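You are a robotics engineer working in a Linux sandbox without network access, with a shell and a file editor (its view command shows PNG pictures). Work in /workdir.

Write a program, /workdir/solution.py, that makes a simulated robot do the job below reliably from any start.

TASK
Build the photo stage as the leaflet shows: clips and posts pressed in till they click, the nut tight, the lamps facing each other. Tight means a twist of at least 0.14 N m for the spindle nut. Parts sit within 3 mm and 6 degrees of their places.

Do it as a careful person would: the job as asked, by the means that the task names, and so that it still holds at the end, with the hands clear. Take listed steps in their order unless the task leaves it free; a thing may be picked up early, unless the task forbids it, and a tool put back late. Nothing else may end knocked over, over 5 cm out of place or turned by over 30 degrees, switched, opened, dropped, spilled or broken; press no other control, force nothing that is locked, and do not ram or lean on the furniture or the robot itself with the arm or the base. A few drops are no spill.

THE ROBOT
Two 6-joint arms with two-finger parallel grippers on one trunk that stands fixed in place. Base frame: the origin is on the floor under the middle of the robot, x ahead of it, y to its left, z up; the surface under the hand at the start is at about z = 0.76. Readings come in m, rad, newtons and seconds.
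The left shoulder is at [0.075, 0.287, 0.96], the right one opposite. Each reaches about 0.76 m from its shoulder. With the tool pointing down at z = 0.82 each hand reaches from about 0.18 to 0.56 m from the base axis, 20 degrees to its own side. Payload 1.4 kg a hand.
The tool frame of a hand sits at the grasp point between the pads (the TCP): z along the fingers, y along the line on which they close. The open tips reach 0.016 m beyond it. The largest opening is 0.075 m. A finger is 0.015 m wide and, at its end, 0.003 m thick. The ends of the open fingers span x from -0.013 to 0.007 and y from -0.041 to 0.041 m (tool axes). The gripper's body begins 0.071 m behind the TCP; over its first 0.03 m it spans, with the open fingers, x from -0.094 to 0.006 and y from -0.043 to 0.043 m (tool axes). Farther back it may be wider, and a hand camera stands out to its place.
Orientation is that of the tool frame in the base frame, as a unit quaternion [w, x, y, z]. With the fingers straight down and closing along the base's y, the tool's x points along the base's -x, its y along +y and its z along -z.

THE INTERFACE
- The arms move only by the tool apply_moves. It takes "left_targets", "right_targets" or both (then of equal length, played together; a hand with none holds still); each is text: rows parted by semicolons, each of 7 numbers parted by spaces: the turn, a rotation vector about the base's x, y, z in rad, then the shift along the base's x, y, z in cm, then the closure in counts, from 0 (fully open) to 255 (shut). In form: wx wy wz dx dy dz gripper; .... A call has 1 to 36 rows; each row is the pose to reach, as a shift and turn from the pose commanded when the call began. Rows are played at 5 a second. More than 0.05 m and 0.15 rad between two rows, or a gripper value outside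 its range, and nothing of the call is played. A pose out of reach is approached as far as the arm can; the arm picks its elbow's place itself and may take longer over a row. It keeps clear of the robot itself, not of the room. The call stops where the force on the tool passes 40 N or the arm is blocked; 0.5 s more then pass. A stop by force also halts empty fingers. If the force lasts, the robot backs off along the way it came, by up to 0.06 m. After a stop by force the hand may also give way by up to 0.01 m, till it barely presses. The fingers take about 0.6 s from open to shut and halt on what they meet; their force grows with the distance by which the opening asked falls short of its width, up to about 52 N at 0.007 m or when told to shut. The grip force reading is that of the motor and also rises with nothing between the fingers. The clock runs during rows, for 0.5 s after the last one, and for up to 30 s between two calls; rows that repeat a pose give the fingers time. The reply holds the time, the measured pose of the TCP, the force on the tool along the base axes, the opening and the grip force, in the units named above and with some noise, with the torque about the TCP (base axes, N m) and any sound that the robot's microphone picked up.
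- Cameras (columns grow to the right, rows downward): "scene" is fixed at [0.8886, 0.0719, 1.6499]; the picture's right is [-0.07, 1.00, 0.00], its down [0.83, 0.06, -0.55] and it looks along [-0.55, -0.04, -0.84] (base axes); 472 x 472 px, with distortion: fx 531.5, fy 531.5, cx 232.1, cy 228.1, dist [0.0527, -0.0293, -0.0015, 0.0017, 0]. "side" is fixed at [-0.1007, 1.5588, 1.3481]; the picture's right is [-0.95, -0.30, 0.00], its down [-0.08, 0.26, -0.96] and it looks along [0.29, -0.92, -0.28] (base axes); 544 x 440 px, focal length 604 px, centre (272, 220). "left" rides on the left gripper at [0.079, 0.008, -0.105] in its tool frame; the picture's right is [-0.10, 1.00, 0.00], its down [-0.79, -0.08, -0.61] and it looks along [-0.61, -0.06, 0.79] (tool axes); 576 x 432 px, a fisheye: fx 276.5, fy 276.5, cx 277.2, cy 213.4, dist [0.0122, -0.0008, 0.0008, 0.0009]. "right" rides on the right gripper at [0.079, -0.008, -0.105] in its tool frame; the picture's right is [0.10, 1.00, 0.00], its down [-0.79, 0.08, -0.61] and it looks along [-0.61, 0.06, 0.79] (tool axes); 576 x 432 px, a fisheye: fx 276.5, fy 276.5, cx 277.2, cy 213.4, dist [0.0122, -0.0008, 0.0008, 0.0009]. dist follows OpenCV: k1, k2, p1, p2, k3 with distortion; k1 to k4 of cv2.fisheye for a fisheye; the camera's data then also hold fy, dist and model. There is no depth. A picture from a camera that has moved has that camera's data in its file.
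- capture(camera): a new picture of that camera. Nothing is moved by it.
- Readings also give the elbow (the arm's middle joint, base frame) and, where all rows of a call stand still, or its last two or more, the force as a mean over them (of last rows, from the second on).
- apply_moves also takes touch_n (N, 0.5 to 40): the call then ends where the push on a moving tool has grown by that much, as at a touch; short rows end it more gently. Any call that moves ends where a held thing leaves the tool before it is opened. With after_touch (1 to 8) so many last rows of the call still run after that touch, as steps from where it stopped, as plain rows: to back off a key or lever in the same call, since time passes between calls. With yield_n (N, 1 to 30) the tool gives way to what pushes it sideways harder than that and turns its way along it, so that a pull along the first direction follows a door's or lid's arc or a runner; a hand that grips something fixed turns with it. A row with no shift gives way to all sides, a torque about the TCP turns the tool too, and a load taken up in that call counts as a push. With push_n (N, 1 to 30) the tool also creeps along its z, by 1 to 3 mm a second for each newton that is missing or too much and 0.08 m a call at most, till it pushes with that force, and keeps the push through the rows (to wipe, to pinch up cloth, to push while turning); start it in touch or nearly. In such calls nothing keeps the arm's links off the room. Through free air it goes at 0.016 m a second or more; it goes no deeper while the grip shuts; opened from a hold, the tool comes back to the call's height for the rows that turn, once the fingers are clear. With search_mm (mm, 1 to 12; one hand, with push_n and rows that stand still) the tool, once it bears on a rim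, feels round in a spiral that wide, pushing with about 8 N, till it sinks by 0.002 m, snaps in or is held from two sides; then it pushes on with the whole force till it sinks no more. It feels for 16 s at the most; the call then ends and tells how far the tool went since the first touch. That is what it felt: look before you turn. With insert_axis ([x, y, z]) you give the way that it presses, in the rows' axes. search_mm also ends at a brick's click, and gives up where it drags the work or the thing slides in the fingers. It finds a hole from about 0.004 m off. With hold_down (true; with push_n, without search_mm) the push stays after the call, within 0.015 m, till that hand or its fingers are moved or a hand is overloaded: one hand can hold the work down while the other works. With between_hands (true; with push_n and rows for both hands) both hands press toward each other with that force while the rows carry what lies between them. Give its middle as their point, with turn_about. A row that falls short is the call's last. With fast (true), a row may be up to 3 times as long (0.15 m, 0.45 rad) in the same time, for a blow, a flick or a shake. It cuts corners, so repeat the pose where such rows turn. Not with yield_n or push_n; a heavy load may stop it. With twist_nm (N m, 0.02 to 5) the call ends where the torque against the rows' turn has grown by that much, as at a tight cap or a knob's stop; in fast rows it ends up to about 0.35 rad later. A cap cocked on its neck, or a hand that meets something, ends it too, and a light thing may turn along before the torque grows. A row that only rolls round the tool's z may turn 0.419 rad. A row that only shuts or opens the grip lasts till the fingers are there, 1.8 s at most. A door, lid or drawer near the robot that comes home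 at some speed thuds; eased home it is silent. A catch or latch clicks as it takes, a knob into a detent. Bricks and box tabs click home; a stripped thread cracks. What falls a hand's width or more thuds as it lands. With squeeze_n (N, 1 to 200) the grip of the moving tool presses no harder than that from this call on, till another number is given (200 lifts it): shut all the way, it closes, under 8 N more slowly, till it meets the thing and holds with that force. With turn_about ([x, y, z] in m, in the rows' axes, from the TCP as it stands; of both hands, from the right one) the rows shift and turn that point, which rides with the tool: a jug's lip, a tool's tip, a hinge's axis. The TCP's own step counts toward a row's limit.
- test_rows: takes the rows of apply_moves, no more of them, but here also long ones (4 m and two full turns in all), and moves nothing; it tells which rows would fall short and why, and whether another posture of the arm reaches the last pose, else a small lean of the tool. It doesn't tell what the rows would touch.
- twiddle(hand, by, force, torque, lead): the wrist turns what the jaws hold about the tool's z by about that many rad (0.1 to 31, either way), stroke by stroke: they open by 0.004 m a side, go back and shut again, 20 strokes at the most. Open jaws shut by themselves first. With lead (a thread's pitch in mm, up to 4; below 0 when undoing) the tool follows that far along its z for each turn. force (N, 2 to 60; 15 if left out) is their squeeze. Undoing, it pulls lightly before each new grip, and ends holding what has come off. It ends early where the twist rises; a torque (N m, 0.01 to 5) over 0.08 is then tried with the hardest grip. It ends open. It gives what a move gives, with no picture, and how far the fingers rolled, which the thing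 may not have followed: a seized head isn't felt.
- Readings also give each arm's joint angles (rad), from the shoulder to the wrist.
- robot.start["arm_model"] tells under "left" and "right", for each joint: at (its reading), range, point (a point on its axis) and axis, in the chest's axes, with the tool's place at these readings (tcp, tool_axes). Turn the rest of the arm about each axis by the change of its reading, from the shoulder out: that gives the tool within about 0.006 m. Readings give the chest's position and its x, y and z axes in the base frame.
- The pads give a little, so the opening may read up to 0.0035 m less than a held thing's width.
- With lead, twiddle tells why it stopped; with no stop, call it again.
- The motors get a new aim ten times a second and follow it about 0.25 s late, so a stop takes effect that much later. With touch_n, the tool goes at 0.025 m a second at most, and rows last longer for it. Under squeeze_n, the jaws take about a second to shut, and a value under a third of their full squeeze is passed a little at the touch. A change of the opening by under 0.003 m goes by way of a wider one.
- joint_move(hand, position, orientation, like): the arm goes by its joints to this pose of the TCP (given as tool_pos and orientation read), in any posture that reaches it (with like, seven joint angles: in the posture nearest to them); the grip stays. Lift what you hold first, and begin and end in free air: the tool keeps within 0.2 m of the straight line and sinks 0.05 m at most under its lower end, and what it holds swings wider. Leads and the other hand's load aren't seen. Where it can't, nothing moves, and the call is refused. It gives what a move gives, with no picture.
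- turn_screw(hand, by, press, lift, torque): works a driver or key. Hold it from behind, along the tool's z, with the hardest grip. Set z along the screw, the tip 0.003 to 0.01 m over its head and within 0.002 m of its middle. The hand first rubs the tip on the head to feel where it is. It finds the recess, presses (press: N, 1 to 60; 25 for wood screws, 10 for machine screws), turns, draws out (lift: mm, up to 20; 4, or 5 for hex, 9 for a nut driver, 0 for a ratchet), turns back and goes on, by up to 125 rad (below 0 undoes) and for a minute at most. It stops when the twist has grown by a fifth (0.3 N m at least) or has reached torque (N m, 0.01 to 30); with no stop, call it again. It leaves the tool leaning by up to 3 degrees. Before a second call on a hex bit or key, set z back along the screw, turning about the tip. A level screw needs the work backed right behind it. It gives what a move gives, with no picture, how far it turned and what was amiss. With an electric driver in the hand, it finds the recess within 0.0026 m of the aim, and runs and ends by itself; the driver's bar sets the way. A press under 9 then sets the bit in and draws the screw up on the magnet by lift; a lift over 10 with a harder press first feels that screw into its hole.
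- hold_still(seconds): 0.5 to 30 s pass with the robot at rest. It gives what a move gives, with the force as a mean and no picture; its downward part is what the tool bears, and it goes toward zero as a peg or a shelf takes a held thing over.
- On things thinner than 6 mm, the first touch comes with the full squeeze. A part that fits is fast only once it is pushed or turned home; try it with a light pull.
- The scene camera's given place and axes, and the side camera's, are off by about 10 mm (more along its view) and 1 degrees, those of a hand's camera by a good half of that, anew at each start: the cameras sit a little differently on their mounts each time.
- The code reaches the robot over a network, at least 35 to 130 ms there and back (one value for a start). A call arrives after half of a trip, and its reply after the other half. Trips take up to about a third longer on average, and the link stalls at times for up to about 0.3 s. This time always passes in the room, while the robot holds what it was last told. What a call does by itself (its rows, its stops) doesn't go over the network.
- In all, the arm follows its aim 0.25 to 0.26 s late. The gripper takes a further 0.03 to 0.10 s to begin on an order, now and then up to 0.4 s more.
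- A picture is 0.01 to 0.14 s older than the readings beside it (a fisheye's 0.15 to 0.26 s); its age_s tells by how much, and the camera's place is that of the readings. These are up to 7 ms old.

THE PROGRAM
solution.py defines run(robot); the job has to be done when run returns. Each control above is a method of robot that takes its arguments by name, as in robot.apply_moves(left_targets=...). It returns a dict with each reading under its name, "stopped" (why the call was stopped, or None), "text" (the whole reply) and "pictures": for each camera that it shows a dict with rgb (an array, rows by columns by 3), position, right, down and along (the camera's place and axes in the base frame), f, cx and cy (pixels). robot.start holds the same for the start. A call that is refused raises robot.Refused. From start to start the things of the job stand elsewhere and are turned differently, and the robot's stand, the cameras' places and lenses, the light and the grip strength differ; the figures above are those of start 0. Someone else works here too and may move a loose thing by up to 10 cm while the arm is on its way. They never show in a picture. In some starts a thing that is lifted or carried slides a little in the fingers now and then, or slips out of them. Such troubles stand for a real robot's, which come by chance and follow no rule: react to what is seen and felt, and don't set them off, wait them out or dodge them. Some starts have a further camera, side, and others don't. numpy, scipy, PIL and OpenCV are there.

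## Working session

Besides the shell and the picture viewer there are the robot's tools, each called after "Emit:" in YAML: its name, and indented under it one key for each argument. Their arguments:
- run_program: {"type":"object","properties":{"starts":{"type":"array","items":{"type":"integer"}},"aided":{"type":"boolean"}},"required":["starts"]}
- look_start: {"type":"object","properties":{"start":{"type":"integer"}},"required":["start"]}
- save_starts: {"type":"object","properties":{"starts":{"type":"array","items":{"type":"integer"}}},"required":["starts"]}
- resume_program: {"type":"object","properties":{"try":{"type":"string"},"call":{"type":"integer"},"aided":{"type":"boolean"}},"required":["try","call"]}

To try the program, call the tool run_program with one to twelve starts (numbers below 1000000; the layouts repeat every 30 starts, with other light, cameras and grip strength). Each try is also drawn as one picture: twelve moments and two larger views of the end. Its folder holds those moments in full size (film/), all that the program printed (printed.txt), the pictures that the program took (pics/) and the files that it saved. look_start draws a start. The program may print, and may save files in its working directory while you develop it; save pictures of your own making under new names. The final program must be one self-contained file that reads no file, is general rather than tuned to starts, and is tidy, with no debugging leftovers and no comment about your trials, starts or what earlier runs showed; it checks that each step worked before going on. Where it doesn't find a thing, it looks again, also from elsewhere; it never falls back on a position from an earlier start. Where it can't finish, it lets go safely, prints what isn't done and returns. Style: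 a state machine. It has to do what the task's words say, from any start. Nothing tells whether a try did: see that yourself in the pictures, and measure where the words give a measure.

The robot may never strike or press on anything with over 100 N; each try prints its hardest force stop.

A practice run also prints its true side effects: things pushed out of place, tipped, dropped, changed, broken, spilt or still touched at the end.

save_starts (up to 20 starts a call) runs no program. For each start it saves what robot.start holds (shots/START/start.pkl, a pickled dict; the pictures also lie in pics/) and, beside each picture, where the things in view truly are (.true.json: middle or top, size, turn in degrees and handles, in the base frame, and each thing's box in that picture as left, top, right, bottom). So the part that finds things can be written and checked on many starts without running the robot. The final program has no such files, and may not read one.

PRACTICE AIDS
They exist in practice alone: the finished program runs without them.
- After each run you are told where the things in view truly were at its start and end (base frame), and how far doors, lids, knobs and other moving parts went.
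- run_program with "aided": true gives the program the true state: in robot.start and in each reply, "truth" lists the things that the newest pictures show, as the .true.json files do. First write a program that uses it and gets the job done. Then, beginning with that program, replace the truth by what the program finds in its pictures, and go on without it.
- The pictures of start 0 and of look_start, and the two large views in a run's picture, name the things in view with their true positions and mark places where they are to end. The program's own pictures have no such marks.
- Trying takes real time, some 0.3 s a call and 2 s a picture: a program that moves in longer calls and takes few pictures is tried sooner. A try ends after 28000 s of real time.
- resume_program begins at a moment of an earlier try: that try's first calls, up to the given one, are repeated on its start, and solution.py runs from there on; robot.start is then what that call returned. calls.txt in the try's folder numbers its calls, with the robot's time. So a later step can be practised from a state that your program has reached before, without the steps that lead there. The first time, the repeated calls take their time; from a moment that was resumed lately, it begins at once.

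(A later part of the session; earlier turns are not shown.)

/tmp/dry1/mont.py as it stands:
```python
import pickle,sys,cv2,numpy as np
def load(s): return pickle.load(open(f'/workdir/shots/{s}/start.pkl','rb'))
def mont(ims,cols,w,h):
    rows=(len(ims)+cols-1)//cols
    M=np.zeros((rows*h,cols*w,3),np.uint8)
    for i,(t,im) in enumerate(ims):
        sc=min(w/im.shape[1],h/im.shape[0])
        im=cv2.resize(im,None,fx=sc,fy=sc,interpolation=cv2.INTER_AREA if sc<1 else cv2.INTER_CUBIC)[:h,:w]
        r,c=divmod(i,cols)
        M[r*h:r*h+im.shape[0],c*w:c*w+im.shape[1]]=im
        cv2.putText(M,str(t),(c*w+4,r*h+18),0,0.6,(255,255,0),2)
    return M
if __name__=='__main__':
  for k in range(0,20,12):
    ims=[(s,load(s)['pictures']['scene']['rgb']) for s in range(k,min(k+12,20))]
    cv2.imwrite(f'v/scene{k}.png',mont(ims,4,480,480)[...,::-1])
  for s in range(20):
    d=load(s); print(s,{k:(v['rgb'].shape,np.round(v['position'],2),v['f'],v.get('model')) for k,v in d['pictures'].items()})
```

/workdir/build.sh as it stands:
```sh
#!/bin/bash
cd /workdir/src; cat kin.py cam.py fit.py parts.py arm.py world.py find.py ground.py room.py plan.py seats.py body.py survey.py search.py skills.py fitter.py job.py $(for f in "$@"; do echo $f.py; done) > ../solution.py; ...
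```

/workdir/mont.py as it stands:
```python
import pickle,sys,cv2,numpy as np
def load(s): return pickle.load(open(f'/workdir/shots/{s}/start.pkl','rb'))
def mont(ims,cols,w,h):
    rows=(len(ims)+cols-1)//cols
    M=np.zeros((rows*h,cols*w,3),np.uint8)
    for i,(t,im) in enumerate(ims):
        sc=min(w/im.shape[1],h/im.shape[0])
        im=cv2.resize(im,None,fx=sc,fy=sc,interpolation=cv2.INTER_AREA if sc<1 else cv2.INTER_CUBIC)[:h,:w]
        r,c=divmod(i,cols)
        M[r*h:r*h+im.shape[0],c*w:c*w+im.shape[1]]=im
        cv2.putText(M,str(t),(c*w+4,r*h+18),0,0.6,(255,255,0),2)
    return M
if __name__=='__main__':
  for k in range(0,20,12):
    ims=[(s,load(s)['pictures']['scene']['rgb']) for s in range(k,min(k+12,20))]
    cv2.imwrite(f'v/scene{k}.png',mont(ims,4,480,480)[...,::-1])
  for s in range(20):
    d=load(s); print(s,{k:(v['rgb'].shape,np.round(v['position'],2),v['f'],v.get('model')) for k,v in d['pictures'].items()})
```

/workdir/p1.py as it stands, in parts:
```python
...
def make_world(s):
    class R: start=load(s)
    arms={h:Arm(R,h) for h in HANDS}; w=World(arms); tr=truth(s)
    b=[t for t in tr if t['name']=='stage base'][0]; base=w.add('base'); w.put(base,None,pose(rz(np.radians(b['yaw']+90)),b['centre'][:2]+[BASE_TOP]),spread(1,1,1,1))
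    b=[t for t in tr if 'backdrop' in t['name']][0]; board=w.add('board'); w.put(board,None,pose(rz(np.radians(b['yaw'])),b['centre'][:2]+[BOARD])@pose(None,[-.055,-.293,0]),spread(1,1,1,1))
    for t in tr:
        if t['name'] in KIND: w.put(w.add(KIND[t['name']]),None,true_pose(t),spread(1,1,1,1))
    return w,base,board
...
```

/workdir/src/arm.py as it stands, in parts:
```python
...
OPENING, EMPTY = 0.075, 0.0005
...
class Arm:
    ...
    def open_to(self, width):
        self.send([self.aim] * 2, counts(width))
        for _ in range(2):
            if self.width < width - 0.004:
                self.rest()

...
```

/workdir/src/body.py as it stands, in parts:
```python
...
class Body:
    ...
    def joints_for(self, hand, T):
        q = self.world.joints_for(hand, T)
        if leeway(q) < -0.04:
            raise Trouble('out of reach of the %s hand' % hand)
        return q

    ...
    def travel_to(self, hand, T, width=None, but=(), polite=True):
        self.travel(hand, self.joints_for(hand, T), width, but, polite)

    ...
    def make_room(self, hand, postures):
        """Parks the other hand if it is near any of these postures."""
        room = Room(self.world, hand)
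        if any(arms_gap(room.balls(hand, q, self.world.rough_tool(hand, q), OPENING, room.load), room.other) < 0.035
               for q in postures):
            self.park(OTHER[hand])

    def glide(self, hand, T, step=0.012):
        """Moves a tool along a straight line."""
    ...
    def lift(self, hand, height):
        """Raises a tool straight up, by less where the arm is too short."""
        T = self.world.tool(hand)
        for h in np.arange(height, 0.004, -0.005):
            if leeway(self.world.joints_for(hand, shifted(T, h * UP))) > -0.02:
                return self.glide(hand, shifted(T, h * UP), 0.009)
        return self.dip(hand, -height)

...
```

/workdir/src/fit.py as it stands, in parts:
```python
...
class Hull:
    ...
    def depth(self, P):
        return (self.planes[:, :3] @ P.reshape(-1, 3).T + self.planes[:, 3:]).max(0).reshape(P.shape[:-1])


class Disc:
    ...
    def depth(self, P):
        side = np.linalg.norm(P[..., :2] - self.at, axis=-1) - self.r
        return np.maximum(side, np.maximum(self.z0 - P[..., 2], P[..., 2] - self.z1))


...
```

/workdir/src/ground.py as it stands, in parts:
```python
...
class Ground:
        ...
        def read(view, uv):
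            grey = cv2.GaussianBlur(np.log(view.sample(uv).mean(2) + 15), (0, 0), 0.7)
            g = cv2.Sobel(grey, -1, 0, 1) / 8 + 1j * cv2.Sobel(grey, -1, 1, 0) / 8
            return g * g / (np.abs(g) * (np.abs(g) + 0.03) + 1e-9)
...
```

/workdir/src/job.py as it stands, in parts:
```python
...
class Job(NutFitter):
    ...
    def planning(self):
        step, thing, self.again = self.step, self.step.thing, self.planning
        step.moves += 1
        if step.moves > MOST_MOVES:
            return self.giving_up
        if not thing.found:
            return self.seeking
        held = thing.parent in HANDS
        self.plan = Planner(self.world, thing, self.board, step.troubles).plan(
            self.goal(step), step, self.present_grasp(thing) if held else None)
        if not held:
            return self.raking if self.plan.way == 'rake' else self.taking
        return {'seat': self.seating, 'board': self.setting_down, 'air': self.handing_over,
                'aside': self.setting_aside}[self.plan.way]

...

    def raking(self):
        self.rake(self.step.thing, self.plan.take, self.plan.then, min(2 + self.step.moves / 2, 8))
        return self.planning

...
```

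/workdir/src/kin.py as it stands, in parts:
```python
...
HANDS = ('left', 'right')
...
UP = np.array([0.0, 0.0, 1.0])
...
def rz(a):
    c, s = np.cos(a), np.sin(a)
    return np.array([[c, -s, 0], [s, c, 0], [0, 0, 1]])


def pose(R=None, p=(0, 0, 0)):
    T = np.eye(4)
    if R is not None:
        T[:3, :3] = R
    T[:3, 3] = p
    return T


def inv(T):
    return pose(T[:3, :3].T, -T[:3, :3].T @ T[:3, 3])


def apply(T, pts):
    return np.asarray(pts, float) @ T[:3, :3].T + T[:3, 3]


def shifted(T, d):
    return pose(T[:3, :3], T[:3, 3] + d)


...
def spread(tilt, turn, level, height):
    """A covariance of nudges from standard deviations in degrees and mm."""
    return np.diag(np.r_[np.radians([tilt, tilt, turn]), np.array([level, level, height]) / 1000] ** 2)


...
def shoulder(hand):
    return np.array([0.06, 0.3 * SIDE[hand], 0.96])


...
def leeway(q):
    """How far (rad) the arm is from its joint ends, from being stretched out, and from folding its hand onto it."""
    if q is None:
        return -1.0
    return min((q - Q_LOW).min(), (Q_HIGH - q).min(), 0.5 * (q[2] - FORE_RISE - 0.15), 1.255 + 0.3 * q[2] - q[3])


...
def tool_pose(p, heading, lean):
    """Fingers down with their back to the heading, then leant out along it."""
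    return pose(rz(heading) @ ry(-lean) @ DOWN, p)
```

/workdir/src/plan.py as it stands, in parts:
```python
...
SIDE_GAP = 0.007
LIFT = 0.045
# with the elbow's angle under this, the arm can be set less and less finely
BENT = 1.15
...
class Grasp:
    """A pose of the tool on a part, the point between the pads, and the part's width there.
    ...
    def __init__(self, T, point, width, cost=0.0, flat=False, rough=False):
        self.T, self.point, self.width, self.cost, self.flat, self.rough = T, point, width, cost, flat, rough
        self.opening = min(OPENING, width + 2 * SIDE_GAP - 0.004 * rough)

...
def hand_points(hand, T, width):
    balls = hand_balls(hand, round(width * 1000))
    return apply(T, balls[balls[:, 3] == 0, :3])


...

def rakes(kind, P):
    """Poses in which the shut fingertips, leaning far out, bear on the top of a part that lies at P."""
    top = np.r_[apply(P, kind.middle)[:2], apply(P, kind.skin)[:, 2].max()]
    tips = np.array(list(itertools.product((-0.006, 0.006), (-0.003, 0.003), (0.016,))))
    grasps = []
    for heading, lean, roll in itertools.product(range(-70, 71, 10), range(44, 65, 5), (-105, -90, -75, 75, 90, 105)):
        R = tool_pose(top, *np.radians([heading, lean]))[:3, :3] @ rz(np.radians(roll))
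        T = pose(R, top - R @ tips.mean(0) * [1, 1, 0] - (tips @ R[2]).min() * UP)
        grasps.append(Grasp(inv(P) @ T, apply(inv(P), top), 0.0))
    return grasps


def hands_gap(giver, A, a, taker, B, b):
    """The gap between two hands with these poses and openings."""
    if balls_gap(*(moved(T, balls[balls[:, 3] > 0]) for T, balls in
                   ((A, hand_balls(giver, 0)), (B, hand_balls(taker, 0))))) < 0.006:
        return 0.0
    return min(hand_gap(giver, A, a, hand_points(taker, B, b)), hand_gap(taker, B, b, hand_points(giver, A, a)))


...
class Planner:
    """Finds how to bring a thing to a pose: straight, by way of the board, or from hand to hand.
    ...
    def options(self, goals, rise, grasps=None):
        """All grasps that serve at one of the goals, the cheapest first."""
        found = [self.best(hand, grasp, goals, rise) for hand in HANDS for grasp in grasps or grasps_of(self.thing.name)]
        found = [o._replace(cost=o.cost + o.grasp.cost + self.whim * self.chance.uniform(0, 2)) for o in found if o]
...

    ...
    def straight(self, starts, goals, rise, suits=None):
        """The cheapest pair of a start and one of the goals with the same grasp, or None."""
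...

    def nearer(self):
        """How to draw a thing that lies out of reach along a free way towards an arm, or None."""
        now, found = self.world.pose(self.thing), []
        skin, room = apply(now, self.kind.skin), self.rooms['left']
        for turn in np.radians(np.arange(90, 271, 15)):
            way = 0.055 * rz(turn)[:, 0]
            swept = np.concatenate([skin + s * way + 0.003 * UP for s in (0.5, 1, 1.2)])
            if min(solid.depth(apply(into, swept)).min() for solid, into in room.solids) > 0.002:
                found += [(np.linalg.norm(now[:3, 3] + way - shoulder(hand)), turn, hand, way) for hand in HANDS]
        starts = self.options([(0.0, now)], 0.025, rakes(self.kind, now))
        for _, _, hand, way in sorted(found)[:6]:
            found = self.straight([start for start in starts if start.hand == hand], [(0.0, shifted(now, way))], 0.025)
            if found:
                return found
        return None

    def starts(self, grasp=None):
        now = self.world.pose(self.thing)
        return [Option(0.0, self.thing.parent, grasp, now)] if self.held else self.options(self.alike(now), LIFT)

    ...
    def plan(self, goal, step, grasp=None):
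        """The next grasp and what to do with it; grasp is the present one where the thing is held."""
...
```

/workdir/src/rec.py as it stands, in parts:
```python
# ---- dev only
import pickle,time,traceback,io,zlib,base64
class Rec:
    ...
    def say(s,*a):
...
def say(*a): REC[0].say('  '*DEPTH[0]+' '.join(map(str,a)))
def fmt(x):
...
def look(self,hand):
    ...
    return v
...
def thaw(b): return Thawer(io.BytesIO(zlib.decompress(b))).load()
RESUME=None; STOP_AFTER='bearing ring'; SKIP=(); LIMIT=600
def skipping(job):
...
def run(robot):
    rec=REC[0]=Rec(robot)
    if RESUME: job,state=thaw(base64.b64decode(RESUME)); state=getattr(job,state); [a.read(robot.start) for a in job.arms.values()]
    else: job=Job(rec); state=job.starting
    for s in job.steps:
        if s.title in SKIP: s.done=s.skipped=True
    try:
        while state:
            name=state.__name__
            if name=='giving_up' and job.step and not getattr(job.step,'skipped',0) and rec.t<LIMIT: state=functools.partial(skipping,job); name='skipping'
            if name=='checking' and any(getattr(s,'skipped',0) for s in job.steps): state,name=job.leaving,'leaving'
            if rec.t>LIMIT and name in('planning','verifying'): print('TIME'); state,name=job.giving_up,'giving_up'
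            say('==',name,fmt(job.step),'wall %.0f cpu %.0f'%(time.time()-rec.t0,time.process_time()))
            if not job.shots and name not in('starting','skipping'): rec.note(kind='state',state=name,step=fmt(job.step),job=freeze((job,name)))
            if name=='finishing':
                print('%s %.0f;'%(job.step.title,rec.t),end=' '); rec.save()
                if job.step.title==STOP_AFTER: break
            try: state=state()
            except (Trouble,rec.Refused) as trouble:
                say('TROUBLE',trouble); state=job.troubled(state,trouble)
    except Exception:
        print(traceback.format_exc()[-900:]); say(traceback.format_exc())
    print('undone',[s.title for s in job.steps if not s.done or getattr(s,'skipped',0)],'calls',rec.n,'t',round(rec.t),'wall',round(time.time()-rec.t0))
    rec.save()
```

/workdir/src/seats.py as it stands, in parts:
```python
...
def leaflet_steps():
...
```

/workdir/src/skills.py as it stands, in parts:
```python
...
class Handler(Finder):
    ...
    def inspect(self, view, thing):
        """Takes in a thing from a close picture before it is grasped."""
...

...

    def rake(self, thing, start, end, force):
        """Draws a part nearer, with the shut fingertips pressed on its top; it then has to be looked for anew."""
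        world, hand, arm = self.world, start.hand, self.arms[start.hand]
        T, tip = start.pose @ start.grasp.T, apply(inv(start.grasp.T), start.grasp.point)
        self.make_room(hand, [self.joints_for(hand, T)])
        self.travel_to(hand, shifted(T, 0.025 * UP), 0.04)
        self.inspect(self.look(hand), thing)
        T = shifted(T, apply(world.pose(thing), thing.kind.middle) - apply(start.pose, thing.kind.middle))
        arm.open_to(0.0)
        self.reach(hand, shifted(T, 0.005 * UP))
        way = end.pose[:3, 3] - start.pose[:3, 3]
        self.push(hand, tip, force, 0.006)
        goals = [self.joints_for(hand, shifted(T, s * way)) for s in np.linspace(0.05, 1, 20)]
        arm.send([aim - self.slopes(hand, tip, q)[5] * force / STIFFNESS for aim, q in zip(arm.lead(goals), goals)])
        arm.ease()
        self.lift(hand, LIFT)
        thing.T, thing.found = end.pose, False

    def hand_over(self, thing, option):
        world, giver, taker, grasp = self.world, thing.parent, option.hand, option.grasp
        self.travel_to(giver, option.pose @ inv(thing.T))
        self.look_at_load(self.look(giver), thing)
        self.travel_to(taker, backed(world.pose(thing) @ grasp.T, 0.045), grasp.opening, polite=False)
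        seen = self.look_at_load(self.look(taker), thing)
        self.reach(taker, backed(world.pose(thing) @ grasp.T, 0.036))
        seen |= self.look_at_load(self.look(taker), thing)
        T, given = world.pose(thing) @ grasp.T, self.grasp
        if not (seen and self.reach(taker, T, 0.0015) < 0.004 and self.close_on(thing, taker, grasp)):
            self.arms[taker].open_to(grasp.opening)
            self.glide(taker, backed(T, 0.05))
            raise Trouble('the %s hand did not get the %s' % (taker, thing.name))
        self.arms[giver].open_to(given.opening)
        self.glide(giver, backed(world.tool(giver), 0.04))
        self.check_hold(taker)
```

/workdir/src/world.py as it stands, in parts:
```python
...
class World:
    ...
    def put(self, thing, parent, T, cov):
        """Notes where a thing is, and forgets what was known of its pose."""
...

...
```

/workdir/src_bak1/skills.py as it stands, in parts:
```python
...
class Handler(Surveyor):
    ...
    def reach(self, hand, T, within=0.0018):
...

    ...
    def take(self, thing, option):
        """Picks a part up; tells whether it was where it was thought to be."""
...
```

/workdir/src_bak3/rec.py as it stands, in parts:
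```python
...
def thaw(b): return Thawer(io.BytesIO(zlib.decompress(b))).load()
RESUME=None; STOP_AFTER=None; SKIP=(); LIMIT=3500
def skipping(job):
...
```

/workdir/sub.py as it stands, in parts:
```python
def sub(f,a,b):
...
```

```bash
cd /workdir; cat sub.py; cat ed.py | head -5; sed -n 30,60p p1.py; cat src/parts.py
```

```text
def sub(f,a,b):
    f='/workdir/src/'+f+'.py'
    s=open(f).read(); assert s.count(a)==1,(f,a,s.count(a)); open(f,'w').write(s.replace(a,b))
from sub import sub
# nut
sub('fitter','''FREE_RUN, LONGEST_RUN = 35, 80
''','''# how far (rad) the nut surely runs free on its thread, and how far it is turned at the most
FREE_RUN, LONGEST_RUN = 35, 80
  for s in eval(sys.argv[1]):
    w,base,board=make_world(s); out=[]; t0=time.time()
    for st in leaflet_steps():
        c=[t for t in w.things if t.name==st.name and t.parent is None]; t1=time.time()
        if not c: out.append(st.name+' unseen'); st.thing=w.add(st.name); w.put(st.thing,st.host.thing if st.host else base,st.seat,spread(1,1,1,1)); continue
        host=st.host.thing if st.host else base; goal=w.pose(host)@st.seat
        th=st.thing=min(c,key=lambda t:np.linalg.norm(t.T[:3,3]-goal[:3,3])); g=None; txt=''
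        try:
            for i in range(6):
                p=Planner(w,th,board).plan(goal,st,g)
                if g is None: txt+=f'{p.take.hand[0].upper()}{lean(p.take)}'+'r'*p.take.grasp.rough+(f'({p.take.cost:.1f})' if p.take.cost>1.3 else '')
                if p.way=='seat': txt+=f'>{lean(p.then)}'+(f'({p.then.cost:.1f})' if p.then.cost>1.3 else ''); break
                if p.way in('board','rake'): txt+='_' if p.way=='board' else 'RAKE'; w.put(th,None,p.then.pose,spread(1,1,1,1)); g=None
                else: txt+='~'+p.then.hand[0].upper(); g=p.then.grasp; w.put(th,p.then.hand,inv(g.T),spread(1,1,1,1))
            else: txt+=' LOOP'
        except Trouble as e: txt+=' FAIL'
        out.append(st.name[:4]+':'+txt+('[%.0fs]'%(time.time()-t1) if time.time()-t1>8 else '')); w.put(th,host,st.seat,spread(1,1,1,1))
    print(s,' '.join(out),'%.0fs'%(time.time()-t0),flush=True)


# ---------------------------------------------------------------- the gripper

@functools.lru_cache(None)
def finger_solids(width):
    """The fingers and the gripper's body in the tool frame; the width is in mm."""
    side = [(6.3, 0, 16), (-6, 0, 16), (6.3, 2.6, 16), (-6, 2.6, 16), (6.3, 8.5, -14), (6.3, 2, -50),
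            (6.3, 25, -50), (6.3, 26, -70), (6.3, 4, -70), (-75, 4, -62), (-75, 20, -70)]
    fingers = [Hull('finger', [(x, s * (width / 2 + y), z) for x, y, z in side]) for s in (-1, 1)]
    return fingers + [box('finger', (-94, 8), (-46, 46), (-170, -68), drawn=False)]


class FingerOutline(Outline):
    """The edges of the fingers, which the hand's own camera always sees from the same side."""
    EDGES = [((-15.9, 0, 4), (-46.1, 1.93, -30), 1, 16), ((6.2, 3.14, 13), (6.05, 5.94, -2), -1, 9),
             ((6.33, 8.57, -14), (6.3, 21.14, -44), -1, 18), ((6.3, 1, 15.65), (6.3, 2, 15.65), -1, 3)]

    def __init__(self, view, cam, width, T, others=()):
        P, D = [], []
        for s in (-1, 1):
            for a, b, way, n in self.EDGES:
                a, b = (np.array(v) / 1000 * [1, s, 1] + [0, s * width / 2, 0] for v in (a, b))
                P.append(np.linspace(a, b, n))
                D.append(np.tile(unit(b - a) * way * s, (n, 1)))
        self.P, self.D = np.concatenate(P), np.concatenate(D)
        self.axis, self.weight = np.tile(unit([1, 1, 1]), (len(self.P), 1)), np.ones(len(self.P))
        self.view, self.cam, self.side = view, cam, np.zeros(len(self.P))


# ---------------------------------------------------------------- the kit
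# Shapes are in mm. A part's frame lies in the middle of its underside, z up; a lamp shines along its x.
# The frames of the base and the board lie in the middle of their tops, x to the back, y to the left.

TABLE, BOARD, BASE_TOP = 0.760, 0.766, 0.788
SPINDLE = (-12, 0)
POST_SOCKETS = ((-45, 100), (-45, -100))
CLIP_SOCKETS = ((65.7, 55.9), (65.7, -55.9))


def base_solids():
    solids = [box('plate', (-84.5, 84.5), (-119.2, 119.2), (-22, 0)), Disc('steel', 3.8, 0, 36.6, SPINDLE)]
    for (px, py), (x, y) in zip(POST_SOCKETS, CLIP_SOCKETS):
        solids += [Disc('white', 9.36, 0, 0.05, (px, py)), Disc('black', 5.18, 0, 0.1, (px, py)),
                   box('white', (x - 9.69, x + 9.69), (y - 12.48, y + 12.48), (0, 0.05)),
                   box('black', (x - 5.05, x + 5.05), (y - 8.29, y + 8.29), (0, 0.1))]
    return solids


def board_solids():
    leaflet = [(x, y, z) for y in (-220, 220) for x, z in ((245, -6), (385, 260), (400, -6))]
    return [box('board', (-160, 160), (-320, 320), (-6, 0)), box('wood', (8, 62), (-293, -165), (0, 14)),
            box('wood', (90, 134), (-308, -150), (0, 16)), box('wood', (-35, 145), (279, 307), (0, 16)),
            Hull('white', leaflet)]


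def clip_solids():
    jaws = [prism('yellow', [(1.84 * s, 16.8), (10 * s, 16.8), (10 * s, 34), (3.7 * s, 34), (1.84 * s, 28)], (-12, 12))
            for s in (-1, 1)]
    return [box('yellow', (-12, 12), (-10, 10), (11, 16.8)), box('yellow', (-8, 8), (-5, 5), (0, 11))] + jaws


def lamp_solids():
    solids = [box('slate', (-18, 11), (-23, 23), (0, 36)), box('slate', (11, 18), (-23, 23), (0, 2.9)),
              box('lens', (11, 11.1), (-15, 15), (5, 33.2)), Disc('black', 4.28, -0.05, 0)]
    for s in (-1, 1):
        solids += [box('slate', (11, 16.15), (20.1 * s, 23 * s), (2.9, 36)),
                   box('slate', (16.15, 18), (14.6 * s, 23 * s), (2.9, 36))]
    return solids


class Mark:
    """Spots on one face of a part (mm) that differ from plain spots beside them: by being yellower,
    and for a recess also in brightness."""

    def __init__(self, normal, spots, plain, recess):
        self.normal, self.count, self.recess = np.array(normal), len(spots), recess
        self.points = np.array(spots + plain) / 1000

    def evidence(self, view, T, bodies):
        """Up to 1 where the mark shows at the pose T, down to -1 where it ought to and does not."""
        P, eye = apply(T, self.points), view.cam[:3, 3]
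        uv, rays = view.project(P, view.cam), unit(P - eye)
        facing = np.clip((-rays[0] @ T[:3, :3] @ self.normal - 0.3) / 0.3, 0, 1)
        seen = facing and view.inside(uv) & (cast(bodies, eye, rays)[0] > np.linalg.norm(P - eye, axis=1) - 0.002)
        if not facing or not (seen[:self.count].any() and seen[self.count:].any()):
            return 0.0
        rgb = view.sample(uv)
        level = rgb.max(1) + 10
        spots, plain = (np.c_[level, (rgb[:, 0] - rgb[:, 2]) / level][k][seen[k]]
                        for k in (slice(self.count), slice(self.count, None)))
        plain = np.median(plain, axis=0)
        contrast = np.maximum((spots[:, 1] - plain[1]) / 0.3, self.recess * np.abs(np.log(spots[:, 0] / plain[0])) / 0.55)
        return facing * seen[:self.count].mean() * (2 * np.clip(np.percentile(contrast, 65), 0, 1) - 1)


def grid(xs, ys, zs):
    return list(itertools.product(xs, ys, zs))


LAMP_MARKS = [Mark((1, 0, 0), grid([11.2], range(-11, 12, 5), range(9, 31, 5)), grid([18], (-19, 19), (10, 20, 30)), False),
              Mark((0, 0, 1), grid([13.6], (-18.5, -17, -15.5, -8, 0, 8, 15.5, 17, 18.5), [36]),
                   grid((-2, 6), (-16, 0, 16), [36]), True),
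              Mark((0, 0, -1), grid((-2, 0, 2), (-2, 0, 2), [0]), grid((-9, 9), (-10, 0, 10), [0]), True)]


def filter_solids(paint):
    return [box(paint, (-1.65, 1.65), (-19.1, 19.1), (0, 37.4)), box(paint, (-4.83, 4.83), (-18.7, 18.7), (37.4, 51))]


class Hold:
    """Where pads may go on a part: the point between them, the axis they close along and the width there,
    how far beyond the TCP that point lies, the lowest level for a fingertip, and a cost."""

    def __init__(self, point, axis, width, depth=8, floor=None, cost=0.0):
        self.point, self.axis, self.cost = np.array(point) / 1000, axis, cost
        self.width, self.depth, self.floor = width / 1000, depth / 1000, None if floor is None else floor / 1000


class Kind:
    """A sort of thing: its shape, in how many turns about z it is the same, its holds, the ways it can lie,
    and marks that tell its faces apart."""

    def __init__(self, solids, turns=1, holds=(), rests=(), marks=()):
        self.solids, self.holds, self.round, self.marks = solids, holds, turns > 4, marks
        self.turns = [pose(rz(2 * np.pi * i / turns)) for i in range(turns)]
        self.skin = skin(solids)
        self.middle = (self.skin.min(0) + self.skin.max(0)) / 2
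        self.size = np.linalg.norm(self.skin - self.middle, axis=1).max()
        self.rests = [pose(R, -R @ self.middle * [1, 1, 0] - UP * (self.skin @ R[2]).min()) for R in rests]

    def marking(self, view, T, others):
        """How well a picture bears out the marks at the pose T."""
        return sum(mark.evidence(view, T, view.hands + others + [(self.solids, T)]) for mark in self.marks)


UPRIGHT, ON_SIDE, ON_FACE, ON_HEAD = np.eye(3), rx(np.pi / 2), ry(np.pi / 2), rx(np.pi)
FILTER_HOLDS = [Hold((0, 0, 45), 'x', 9.66, 9), Hold((0, 0, 45), 'y', 37.4, 9, cost=0.3),
                Hold((0, 11, 45), 'x', 9.66, 10, cost=0.5), Hold((0, -11, 45), 'x', 9.66, 10, cost=0.5),
                Hold((0, 0, 14), 'y', 38.2, 14, cost=1.0)]
KINDS = {
    'base': Kind(base_solids()),
    'board': Kind(board_solids()),
    'ring': Kind([Disc('steel', 26, 0, 10), Disc('blue', 21.2, 10, 10.03), Disc('white', 12.1, 10, 10.06),
                  Disc('black', 4.9, 10, 10.09)], 24, [Hold((0, 0, 0), 'y', 52, 12.5, 0.3)], [UPRIGHT]),
    'platter': Kind([Disc('white', 60, 0, 5), Disc('white', 18, 5, 17), Disc('black', 4.45, 17, 17.05)], 24,
                    [Hold((0, 0, 0), 'y', 36, 12, 5.3)], [UPRIGHT]),
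    'nut': Kind([Disc('brass', 13, 0, 12), Disc('bore', 4.5, 12, 12.05)], 24, [Hold((0, 0, 0), 'y', 26, 12, 0.3)],
                [UPRIGHT]),
    'plinth': Kind([Disc('red', 27, 0, 33), Disc('black', 18.4, -0.05, 0)], 24, [Hold((0, 0, 20), 'y', 54, 7)],
                   [UPRIGHT, ON_HEAD]),
    'post': Kind([Disc('steel', 7, 13, 73.3), Disc('steel', 5, 0, 13), Disc('steel', 3.9, 73.3, 85)], 24,
                 [Hold((0, 0, 50), 'y', 14, 6), Hold((0, 0, 65), 'y', 14, 7, cost=0.2),
                  Hold((0, 0, 35), 'y', 14, 7, cost=0.1), Hold((0, 0, 43), 'y', 14, 14, cost=1.0)], [ON_FACE]),
    'clip': Kind(clip_solids(), 2,
                 [Hold((0, 0, 26), 'x', 24, 8), Hold((0, 0, 26), 'y', 20, 8, cost=0.2),
                  Hold((0, 0, 27), 'x', 24, 12, cost=0.4), Hold((0, 0, 27), 'y', 20, 12, cost=0.5),
                  Hold((0, 0, 16), 'x', 24, 12, cost=0.6), Hold((0, 0, 16), 'y', 20, 12, cost=0.6),
                  Hold((0, 0, 17), 'z', 34, 12, cost=0.9)], [UPRIGHT, ON_SIDE, ON_FACE, ON_HEAD]),
    'lamp': Kind(lamp_solids(), 1, [Hold((-2, 0, 21), 'y', 46, 6), Hold((-4, 0, 18), 'z', 36, 8, cost=1.0),
                                    Hold((0, 17, 22), 'x', 36, 7, cost=1.0), Hold((0, -17, 22), 'x', 36, 7, cost=1.0)],
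                 [UPRIGHT, ON_SIDE, ON_SIDE.T, ON_FACE, ON_FACE.T, ON_HEAD], LAMP_MARKS),
    'orange': Kind(filter_solids('orange'), 2, FILTER_HOLDS, [ry(1.49)]),
    'blue': Kind(filter_solids('blue'), 2, FILTER_HOLDS, [ry(1.49)]),
    'backdrop': Kind([box('green', (-85, 85), (-1.5, 1.5), (0, 120))], 2,
                     [Hold((x, 0, 103), 'y', 3, 4, cost=abs(x) / 100) for x in (0, -35, 35, -68, 68)]),
}
```

```bash
cd /workdir; cat > ed.py <<'E'
from sub import sub
import re
s=open('src/plan.py').read()
a=s.index('def rakes('); b=s.index('def hands_gap(')
s=s[:a]+'''def shoves(kind, P, way):
    """Poses from which the shut fingertips, leaning far out, shove a part that lies at P along a level way."""
    points, middle, grasps = apply(P, kind.skin), apply(P, kind.middle), []
    behind = middle + way * (((points - middle) @ way).min() - 0.004)
    for heading, lean, roll, sunk in itertools.product(range(-70, 71, 10), range(44, 65, 4),
                                                       (-105, -90, -75, -60, 60, 75, 90, 105), (0.005, 0.007)):
        R = tool_pose(middle, *np.radians([heading, lean]))[:3, :3] @ rz(np.radians(roll))
        tips = hand_points('left', pose(R), 0.0)
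        lowest = tips[:, 2].min()
        blade = tips[tips[:, 2] < lowest + sunk]
        T = pose(R, np.r_[(behind - blade[(blade @ way).argmax()])[:2], points[:, 2].max() - sunk - lowest])
        grasps.append(Grasp(inv(P) @ T, apply(inv(P), behind), 0.0, abs(R[:, 2] @ way) - 100 * sunk + 0.7))
    return grasps


'''+s[b:]
a=s.index('    def nearer('); b=s.index('    def starts(')
s=s[:a]+'''    def nearer(self):
        """How to shove a thing that lies out of reach along a free way towards an arm, or None."""
        now, found = self.world.pose(self.thing), []
        skin, room = apply(now, self.kind.skin), self.rooms['left']
        for turn in np.radians(np.arange(75, 286, 15)):
            way = rz(turn)[:, 0]
            swept = np.concatenate([skin + s * SHOVE * way + 0.003 * UP for s in (0.5, 1, 1.2)])
            gain = np.subtract(*(min(np.linalg.norm(now[:3, 3] + d * way - shoulder(h)) for h in HANDS) for d in (0, SHOVE)))
            if gain > 0.3 * SHOVE and min(solid.depth(apply(into, swept)).min() for solid, into in room.solids) > 0.002:
                starts = self.options([(1 - gain / SHOVE, now)], LIFT, shoves(self.kind, now, way))
                found.append(self.straight(starts, [(0.0, shifted(now, SHOVE * way))], LIFT))
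        return min(filter(None, found), key=lambda pair: pair[0].cost + pair[1].cost, default=None)

'''+s[b:]
open('src/plan.py','w').write(s)
sub('plan',"LIFT = 0.045\n","LIFT, SHOVE = 0.045, 0.04\n")
sub('plan',"self.opening = min(OPENING, width + 2 * SIDE_GAP - 0.004 * rough)","self.opening = width and min(OPENING, width + 2 * SIDE_GAP - 0.004 * rough)")
sub('plan',"'rake'","'shove'")
s=open('src/skills.py').read()
a=s.index('    def rake('); b=s.index('    def hand_over(')
s=s[:a]+'''    def shove(self, thing, start, end):
        """Shoves a part nearer with the shut fingertips; it then has to be looked for anew."""
        world, hand = self.world, start.hand
        T, way = start.pose @ start.grasp.T, end.pose[:3, 3] - start.pose[:3, 3]
        self.make_room(hand, [self.joints_for(hand, T)])
        self.travel_to(hand, shifted(T, LIFT * UP), 0.04)
        self.inspect(self.look(hand), thing)
        T = shifted(T, apply(world.pose(thing), thing.kind.middle) - apply(start.pose, thing.kind.middle))
        self.arms[hand].open_to(0.0)
        if self.reach(hand, T) < 0.006:
            self.glide(hand, shifted(T, way), 0.004)
            self.glide(hand, shifted(T, 0.9 * way))
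        self.lift(hand, LIFT)
        thing.T, thing.found = end.pose, False

'''+s[b:]
open('src/skills.py','w').write(s)
sub('job',"return self.raking if self.plan.way == 'rake' else self.taking","return self.shoving if self.plan.way == 'shove' else self.taking")
sub('job','''    def raking(self):
        self.rake(self.step.thing, self.plan.take, self.plan.then, min(2 + self.step.moves / 2, 8))''','''    def shoving(self):
        self.shove(self.step.thing, self.plan.take, self.plan.then)''')
sub('rec',"'rake'","'shove'")
sub('rec',"say('==',name,fmt(job.step),'wall %.0f cpu %.0f'%(time.time()-rec.t0,time.process_time()))","say('==',name,fmt(job.step),'wall %.0f cpu %.0f mem %.0f'%(time.time()-rec.t0,time.process_time(),resource.getrusage(0).ru_maxrss/1024))")
sub('rec',"import pickle,","import resource,pickle,")
sub('rec',"STOP_AFTER='bearing ring'; SKIP=(); LIMIT=600","STOP_AFTER=None; SKIP=(); LIMIT=3500")
E
python ed.py; ./build.sh rec; cat > r2.py <<'E'
from p1 import *
w,base,board=make_world(24); st=leaflet_steps()[0]
th=[t for t in w.things if t.name=='ring'][0]
for i in range(4):
    t0=time.time(); p=Planner(w,th,board).plan(w.pose(base)@st.seat,st)
    T=p.take.pose@p.take.grasp.T; q=w.joints_for(p.take.hand,T,False)
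    print(p.way,p.take.hand,round(p.take.cost,2),round(p.then.cost,2),'z',T[:3,2].round(2),'y',T[:3,1].round(2),'tip',apply(T,[0,0,.016]).round(4),p.take.pose[:3,3].round(3),p.then.pose[:3,3].round(3),q.round(2),round(leeway(q),3),time.time()-t0)
    if p.way!='shove': break
    w.put(th,None,p.then.pose,spread(1,1,1,1))
E
./py r2.py
```

```text
shove left 2.56 0.63 z [ 0.82 -0.14 -0.56] y [-0.49  0.35 -0.8 ] tip [0.7584 0.0766 0.7746] [0.744 0.109 0.766] [0.724 0.144 0.766] [-0.27  1.42  0.67  0.07  0.08  1.36] 0.141 15.713953495025635
shove left 1.51 0.43 z [ 0.78  0.14 -0.62] y [-0.63  0.15 -0.76] tip [0.7335 0.1084 0.7744] [0.724 0.144 0.766] [0.714 0.182 0.766] [-0.32  1.26  0.95  0.09  0.38  1.63] 0.281 23.324328899383545
seat left 1.26 0.4 z [ 0.69 -0.11 -0.72] y [0.16 0.99 0.  ] tip [0.716  0.1819 0.7707] [0.714 0.182 0.766] [0.552 0.014 0.788] [-0.18  1.28  0.73  0.36  0.02  0.02] 0.17 0.1701810359954834
```

```bash
cd /workdir; (timeout 280 python fake.py 13 > /tmp/fake13.txt 2>&1 &); (timeout 280 python fake.py 8 > /tmp/fake8.txt 2>&1 &) ; sleep 283; cat /tmp/fake13.txt /tmp/fake8.txt; grep "==" /tmp/f13/trace.txt | awk 'NR<6 || NR%12==0'; grep -E "TROUBLE|Traceback" /tmp/f13/trace.txt /tmp/f8/trace.txt; tail -2 /tmp/f8/trace.txt
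```

```text
bearing ring 190; platter 263; spindle nut 639; plinth 692; left clip 795; right clip: no way to bring the right clip to its place
right clip 898; left post 953; right post 1002; left lamp 1062; right lamp 1121; orange filter 1178; blue filter 1254; backdrop 1304; undone [] calls 768 t 1323 wall 258
robot time 1323 pictures 98 cpu 258
bearing ring 0.0; platter 0.0; spindle nut 0.0; plinth 0.0; left clip 0.0; right clip 0.0; left post 0.0; right post 0.0; left lamp 0.0; right lamp 0.0; orange filter 0.0; blue filter 0.0; backdrop 0.0; 0 0 == starting None wall 0 cpu 1 mem 86
8 8 == calibrating None wall 2 cpu 3 mem 181
55 108 == surveying None wall 24 cpu 25 mem 252
94 184 == choosing None wall 114 cpu 114 mem 287
94 184 == planning bearing ring wall 114 cpu 114 mem 287
128 233 == planning platter wall 122 cpu 123 mem 299
356 638 == finishing spindle nut wall 149 cpu 150 mem 300
399 706 == setting_down left clip wall 167 cpu 168 mem 302
476 837 == choosing right clip wall 184 cpu 186 mem 308
539 940 == choosing right post wall 218 cpu 216 mem 308
590 1023 == planning right lamp wall 237 cpu 235 mem 308
705 1201 == finishing orange filter wall 262 cpu 260 mem 308
756 1270 == seating backdrop wall 269 cpu 271 mem 309
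/tmp/f8/trace.txt:448 795 TROUBLE no way to bring the right clip to its place
768 1323 [767] park (left) -> None 
768 1323 [768] park (right) -> None 
```

```bash
cd /workdir; grep -vE "match|look |reach|dip|push" /tmp/f8/trace.txt | awk '$1>=440 && $1<=505' | cut -c1-250; grep "found clip" /tmp/f8/trace.txt
```

```text
442 784   [433] aim_at (left clip,(0,0),0.0004) -> 0.0001889 | off deg [-0.2 -1.9 -0.1] mm [ 5.5 -0.9 27.4]
443 786   [442] land (left clip,(0,0)) -> None | off deg [-0.   0.2 -0.1] mm [-0.2  0.1 10.2]
444 789   [443] enter (left clip) -> True | off deg [-0.   0.2 -0. ] mm [-0.3  0.   0.3]
445 791 HEARD a click
445 791   [444] slide_home (left clip) -> True | off deg [-0.   0.1 -0.1] mm [-0.  -0.3 -0.4]
445 791 [417] insert (left clip) -> None | off deg [-0.   0.1 -0.1] mm [-0.  -0.3 -0.4]
448 795 == finishing left clip wall 149 cpu 146 mem 300
448 795 == choosing left clip wall 149 cpu 146 mem 300
448 795 == planning right clip wall 149 cpu 146 mem 300
448 795 [448] plan ([0.5541 0.1578 0.7771],right clip,None) RAISED Trouble('no way to bring the right clip to its place')
448 795 TROUBLE no way to bring the right clip to its place
448 795 == retreating right clip wall 153 cpu 149 mem 300
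449 796 == planning right clip wall 153 cpu 149 mem 300
449 796 [449] plan ([0.5541 0.1578 0.7771],right clip,None) -> Plan(Opt(right 2.72 w29 z[ 0.6556  0.188  -0.7314] rough at [ 0.5912 -0.038   0.7686]), board, Opt(right 3.29 w29 z[ 0.0487  0.6765 -0.7349] rough at [ 0.308  -0.0991  0.7761])) 
449 796 == taking right clip wall 157 cpu 153 mem 300
456 806   [454] close_on (clip,right,Grasp) -> True width 25.5 of 29.4
456 806 [449] grip (clip,Opt(right 2.72 w29 z[ 0.6556  0.188  -0.7314] rough at [ 0.5912 -0.038   0.7686])) -> True 
457 809 == planning right clip wall 158 cpu 154 mem 300
457 809 [457] plan ([0.5542 0.1577 0.777 ],right clip,Grasp) -> Plan(Opt(right 0.00 w29 z[ 0.6457  0.1878 -0.7401] rough at [ 0.5885 -0.0377  0.8123]), board, Opt(right 2.57 w29 z[ 0.0488  0.6773 -0.7341] rough at [ 0.3223 -0.0687  0.7761])) 
457 809 == setting_down right clip wall 161 cpu 157 mem 300
460 818   [459] touch_down (right,[ 0.329  -0.0606  0.7875]) -> None | off deg [-55.1  76.7  53. ] mm [-230.7 -226.4   -1.5] strain [0.   0.   0.06 0.   0.   0.  ]
463 822 [457] put_down (clip,[ 0.3223 -0.0687  0.7761]) -> None 
463 822 == planning right clip wall 162 cpu 157 mem 300
463 822 == seeking right clip wall 162 cpu 157 mem 300
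464 826   [463] park (left) -> None 
467 833   [467] park (left) -> None 
471 843   [470] park (right) -> None 
474 850   found clip 1.27 [ 0.3302 -0.0528  0.7761] z [0.3415 0.9399 0.    ] x [-0.9399  0.3415  0.    ]
474 850 [463] seek (clip,[0.5542 0.1577 0.777 ]) -> None 
474 850 == planning right clip wall 167 cpu 164 mem 300
474 850 [474] plan ([0.5542 0.1575 0.777 ],right clip,None) -> Plan(Opt(left 1.44 w24 z[-0.2457 -0.6761 -0.6947] at [ 0.3244 -0.0688  0.7761]), seat, Opt(left 0.28 w24 z[ 0.6944  0.0174 -0.7193] at [0.5542 0.1575 0.777 ])) 
474 850 == taking right clip wall 169 cpu 165 mem 300
481 862   [479] close_on (clip,left,Grasp) -> True width 23.3 of 24.0
481 862 [474] grip (clip,Opt(left 1.44 w24 z[-0.2457 -0.6761 -0.6947] at [ 0.3244 -0.0688  0.7761])) -> True 
482 864 == planning right clip wall 169 cpu 166 mem 300
482 864 [482] plan ([0.5542 0.1575 0.7771],right clip,Grasp) -> Plan(Opt(left 0.00 w24 z[-0.2427 -0.6798 -0.692 ] at [ 0.3246 -0.0688  0.8228]), seat, Opt(left 0.28 w24 z[ 0.6938  0.0174 -0.72  ] at [0.5542 0.1575 0.7771])) 
482 864 == seating right clip wall 169 cpu 166 mem 300
486 873   [484] sight (right clip,(left)) -> None | off deg [-0.8 -1.5 -0.4] mm [ 3.  -2.4 32.3]
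488 881   [487] watch (right,right clip) -> True 
489 882   [488] aim_at (right clip,(0,0),0.001) -> 0.0007926 | off deg [-0.4 -1.6 -0.1] mm [ 4.5 -1.3 26.3]
493 883   [489] sight (right clip,(left,right)) -> None | off deg [-0.4 -1.4 -0.2] mm [ 4.6 -1.3 26.1]
496 887   [493] aim_at (right clip,(0,0),0.0004) -> 0.0002144 | off deg [-0.8 -1.4  0.1] mm [ 4.5 -2.2 26.1]
497 889   [496] land (right clip,(0,0)) -> None | off deg [-0.2  0.3  0.1] mm [-0.   0.4 10.3]
498 892   [497] enter (right clip) -> True | off deg [-0.2  0.4  0.1] mm [-0.3  0.3  0.2]
499 894 HEARD a click
499 894   [498] slide_home (right clip) -> True | off deg [-0.2  0.3  0.1] mm [ 0.1 -0.1 -0.2]
499 894 [482] insert (right clip) -> None | off deg [-0.2  0.3  0.1] mm [ 0.1 -0.1 -0.2]
502 898 == finishing right clip wall 175 cpu 172 mem 305
502 898 == choosing right clip wall 175 cpu 172 mem 305
502 898 [502] bother (left post,post) -> 0.5015 
502 898 [502] bother (right post,post) -> 0.3037 
502 898 [502] bother (left post,post) -> 0.3037 
502 898 [502] bother (right post,post) -> 0.4224 
502 898 == planning left post wall 185 cpu 180 mem 305
502 898 [502] plan ([0.4395 0.3104 0.7751],left post,None) -> Plan(Opt(left 0.15 w14 z[ 0.2754 -0.4524 -0.8482] at [0.5433 0.0408 0.7684]), seat, Opt(left 0.15 w14 z[ 0.2769 -0.4518 -0.8481] at [0.4395 0.3104 0.7751])) 
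502 898 == taking left post wall 187 cpu 183 mem 305
503 905   [502] park (right) -> None 
78 136   found clip 1.36 [0.638 0.014 0.777] z [-0. -0.  1.] x [0.8855 0.4647 0.    ]
78 136   found clip 1.35 [ 0.6082 -0.0379  0.7687] z [1.     0.0057 0.0059] x [-0.0057  1.     -0.0018]
474 850   found clip 1.27 [ 0.3302 -0.0528  0.7761] z [0.3415 0.9399 0.    ] x [-0.9399  0.3415  0.    ]
```

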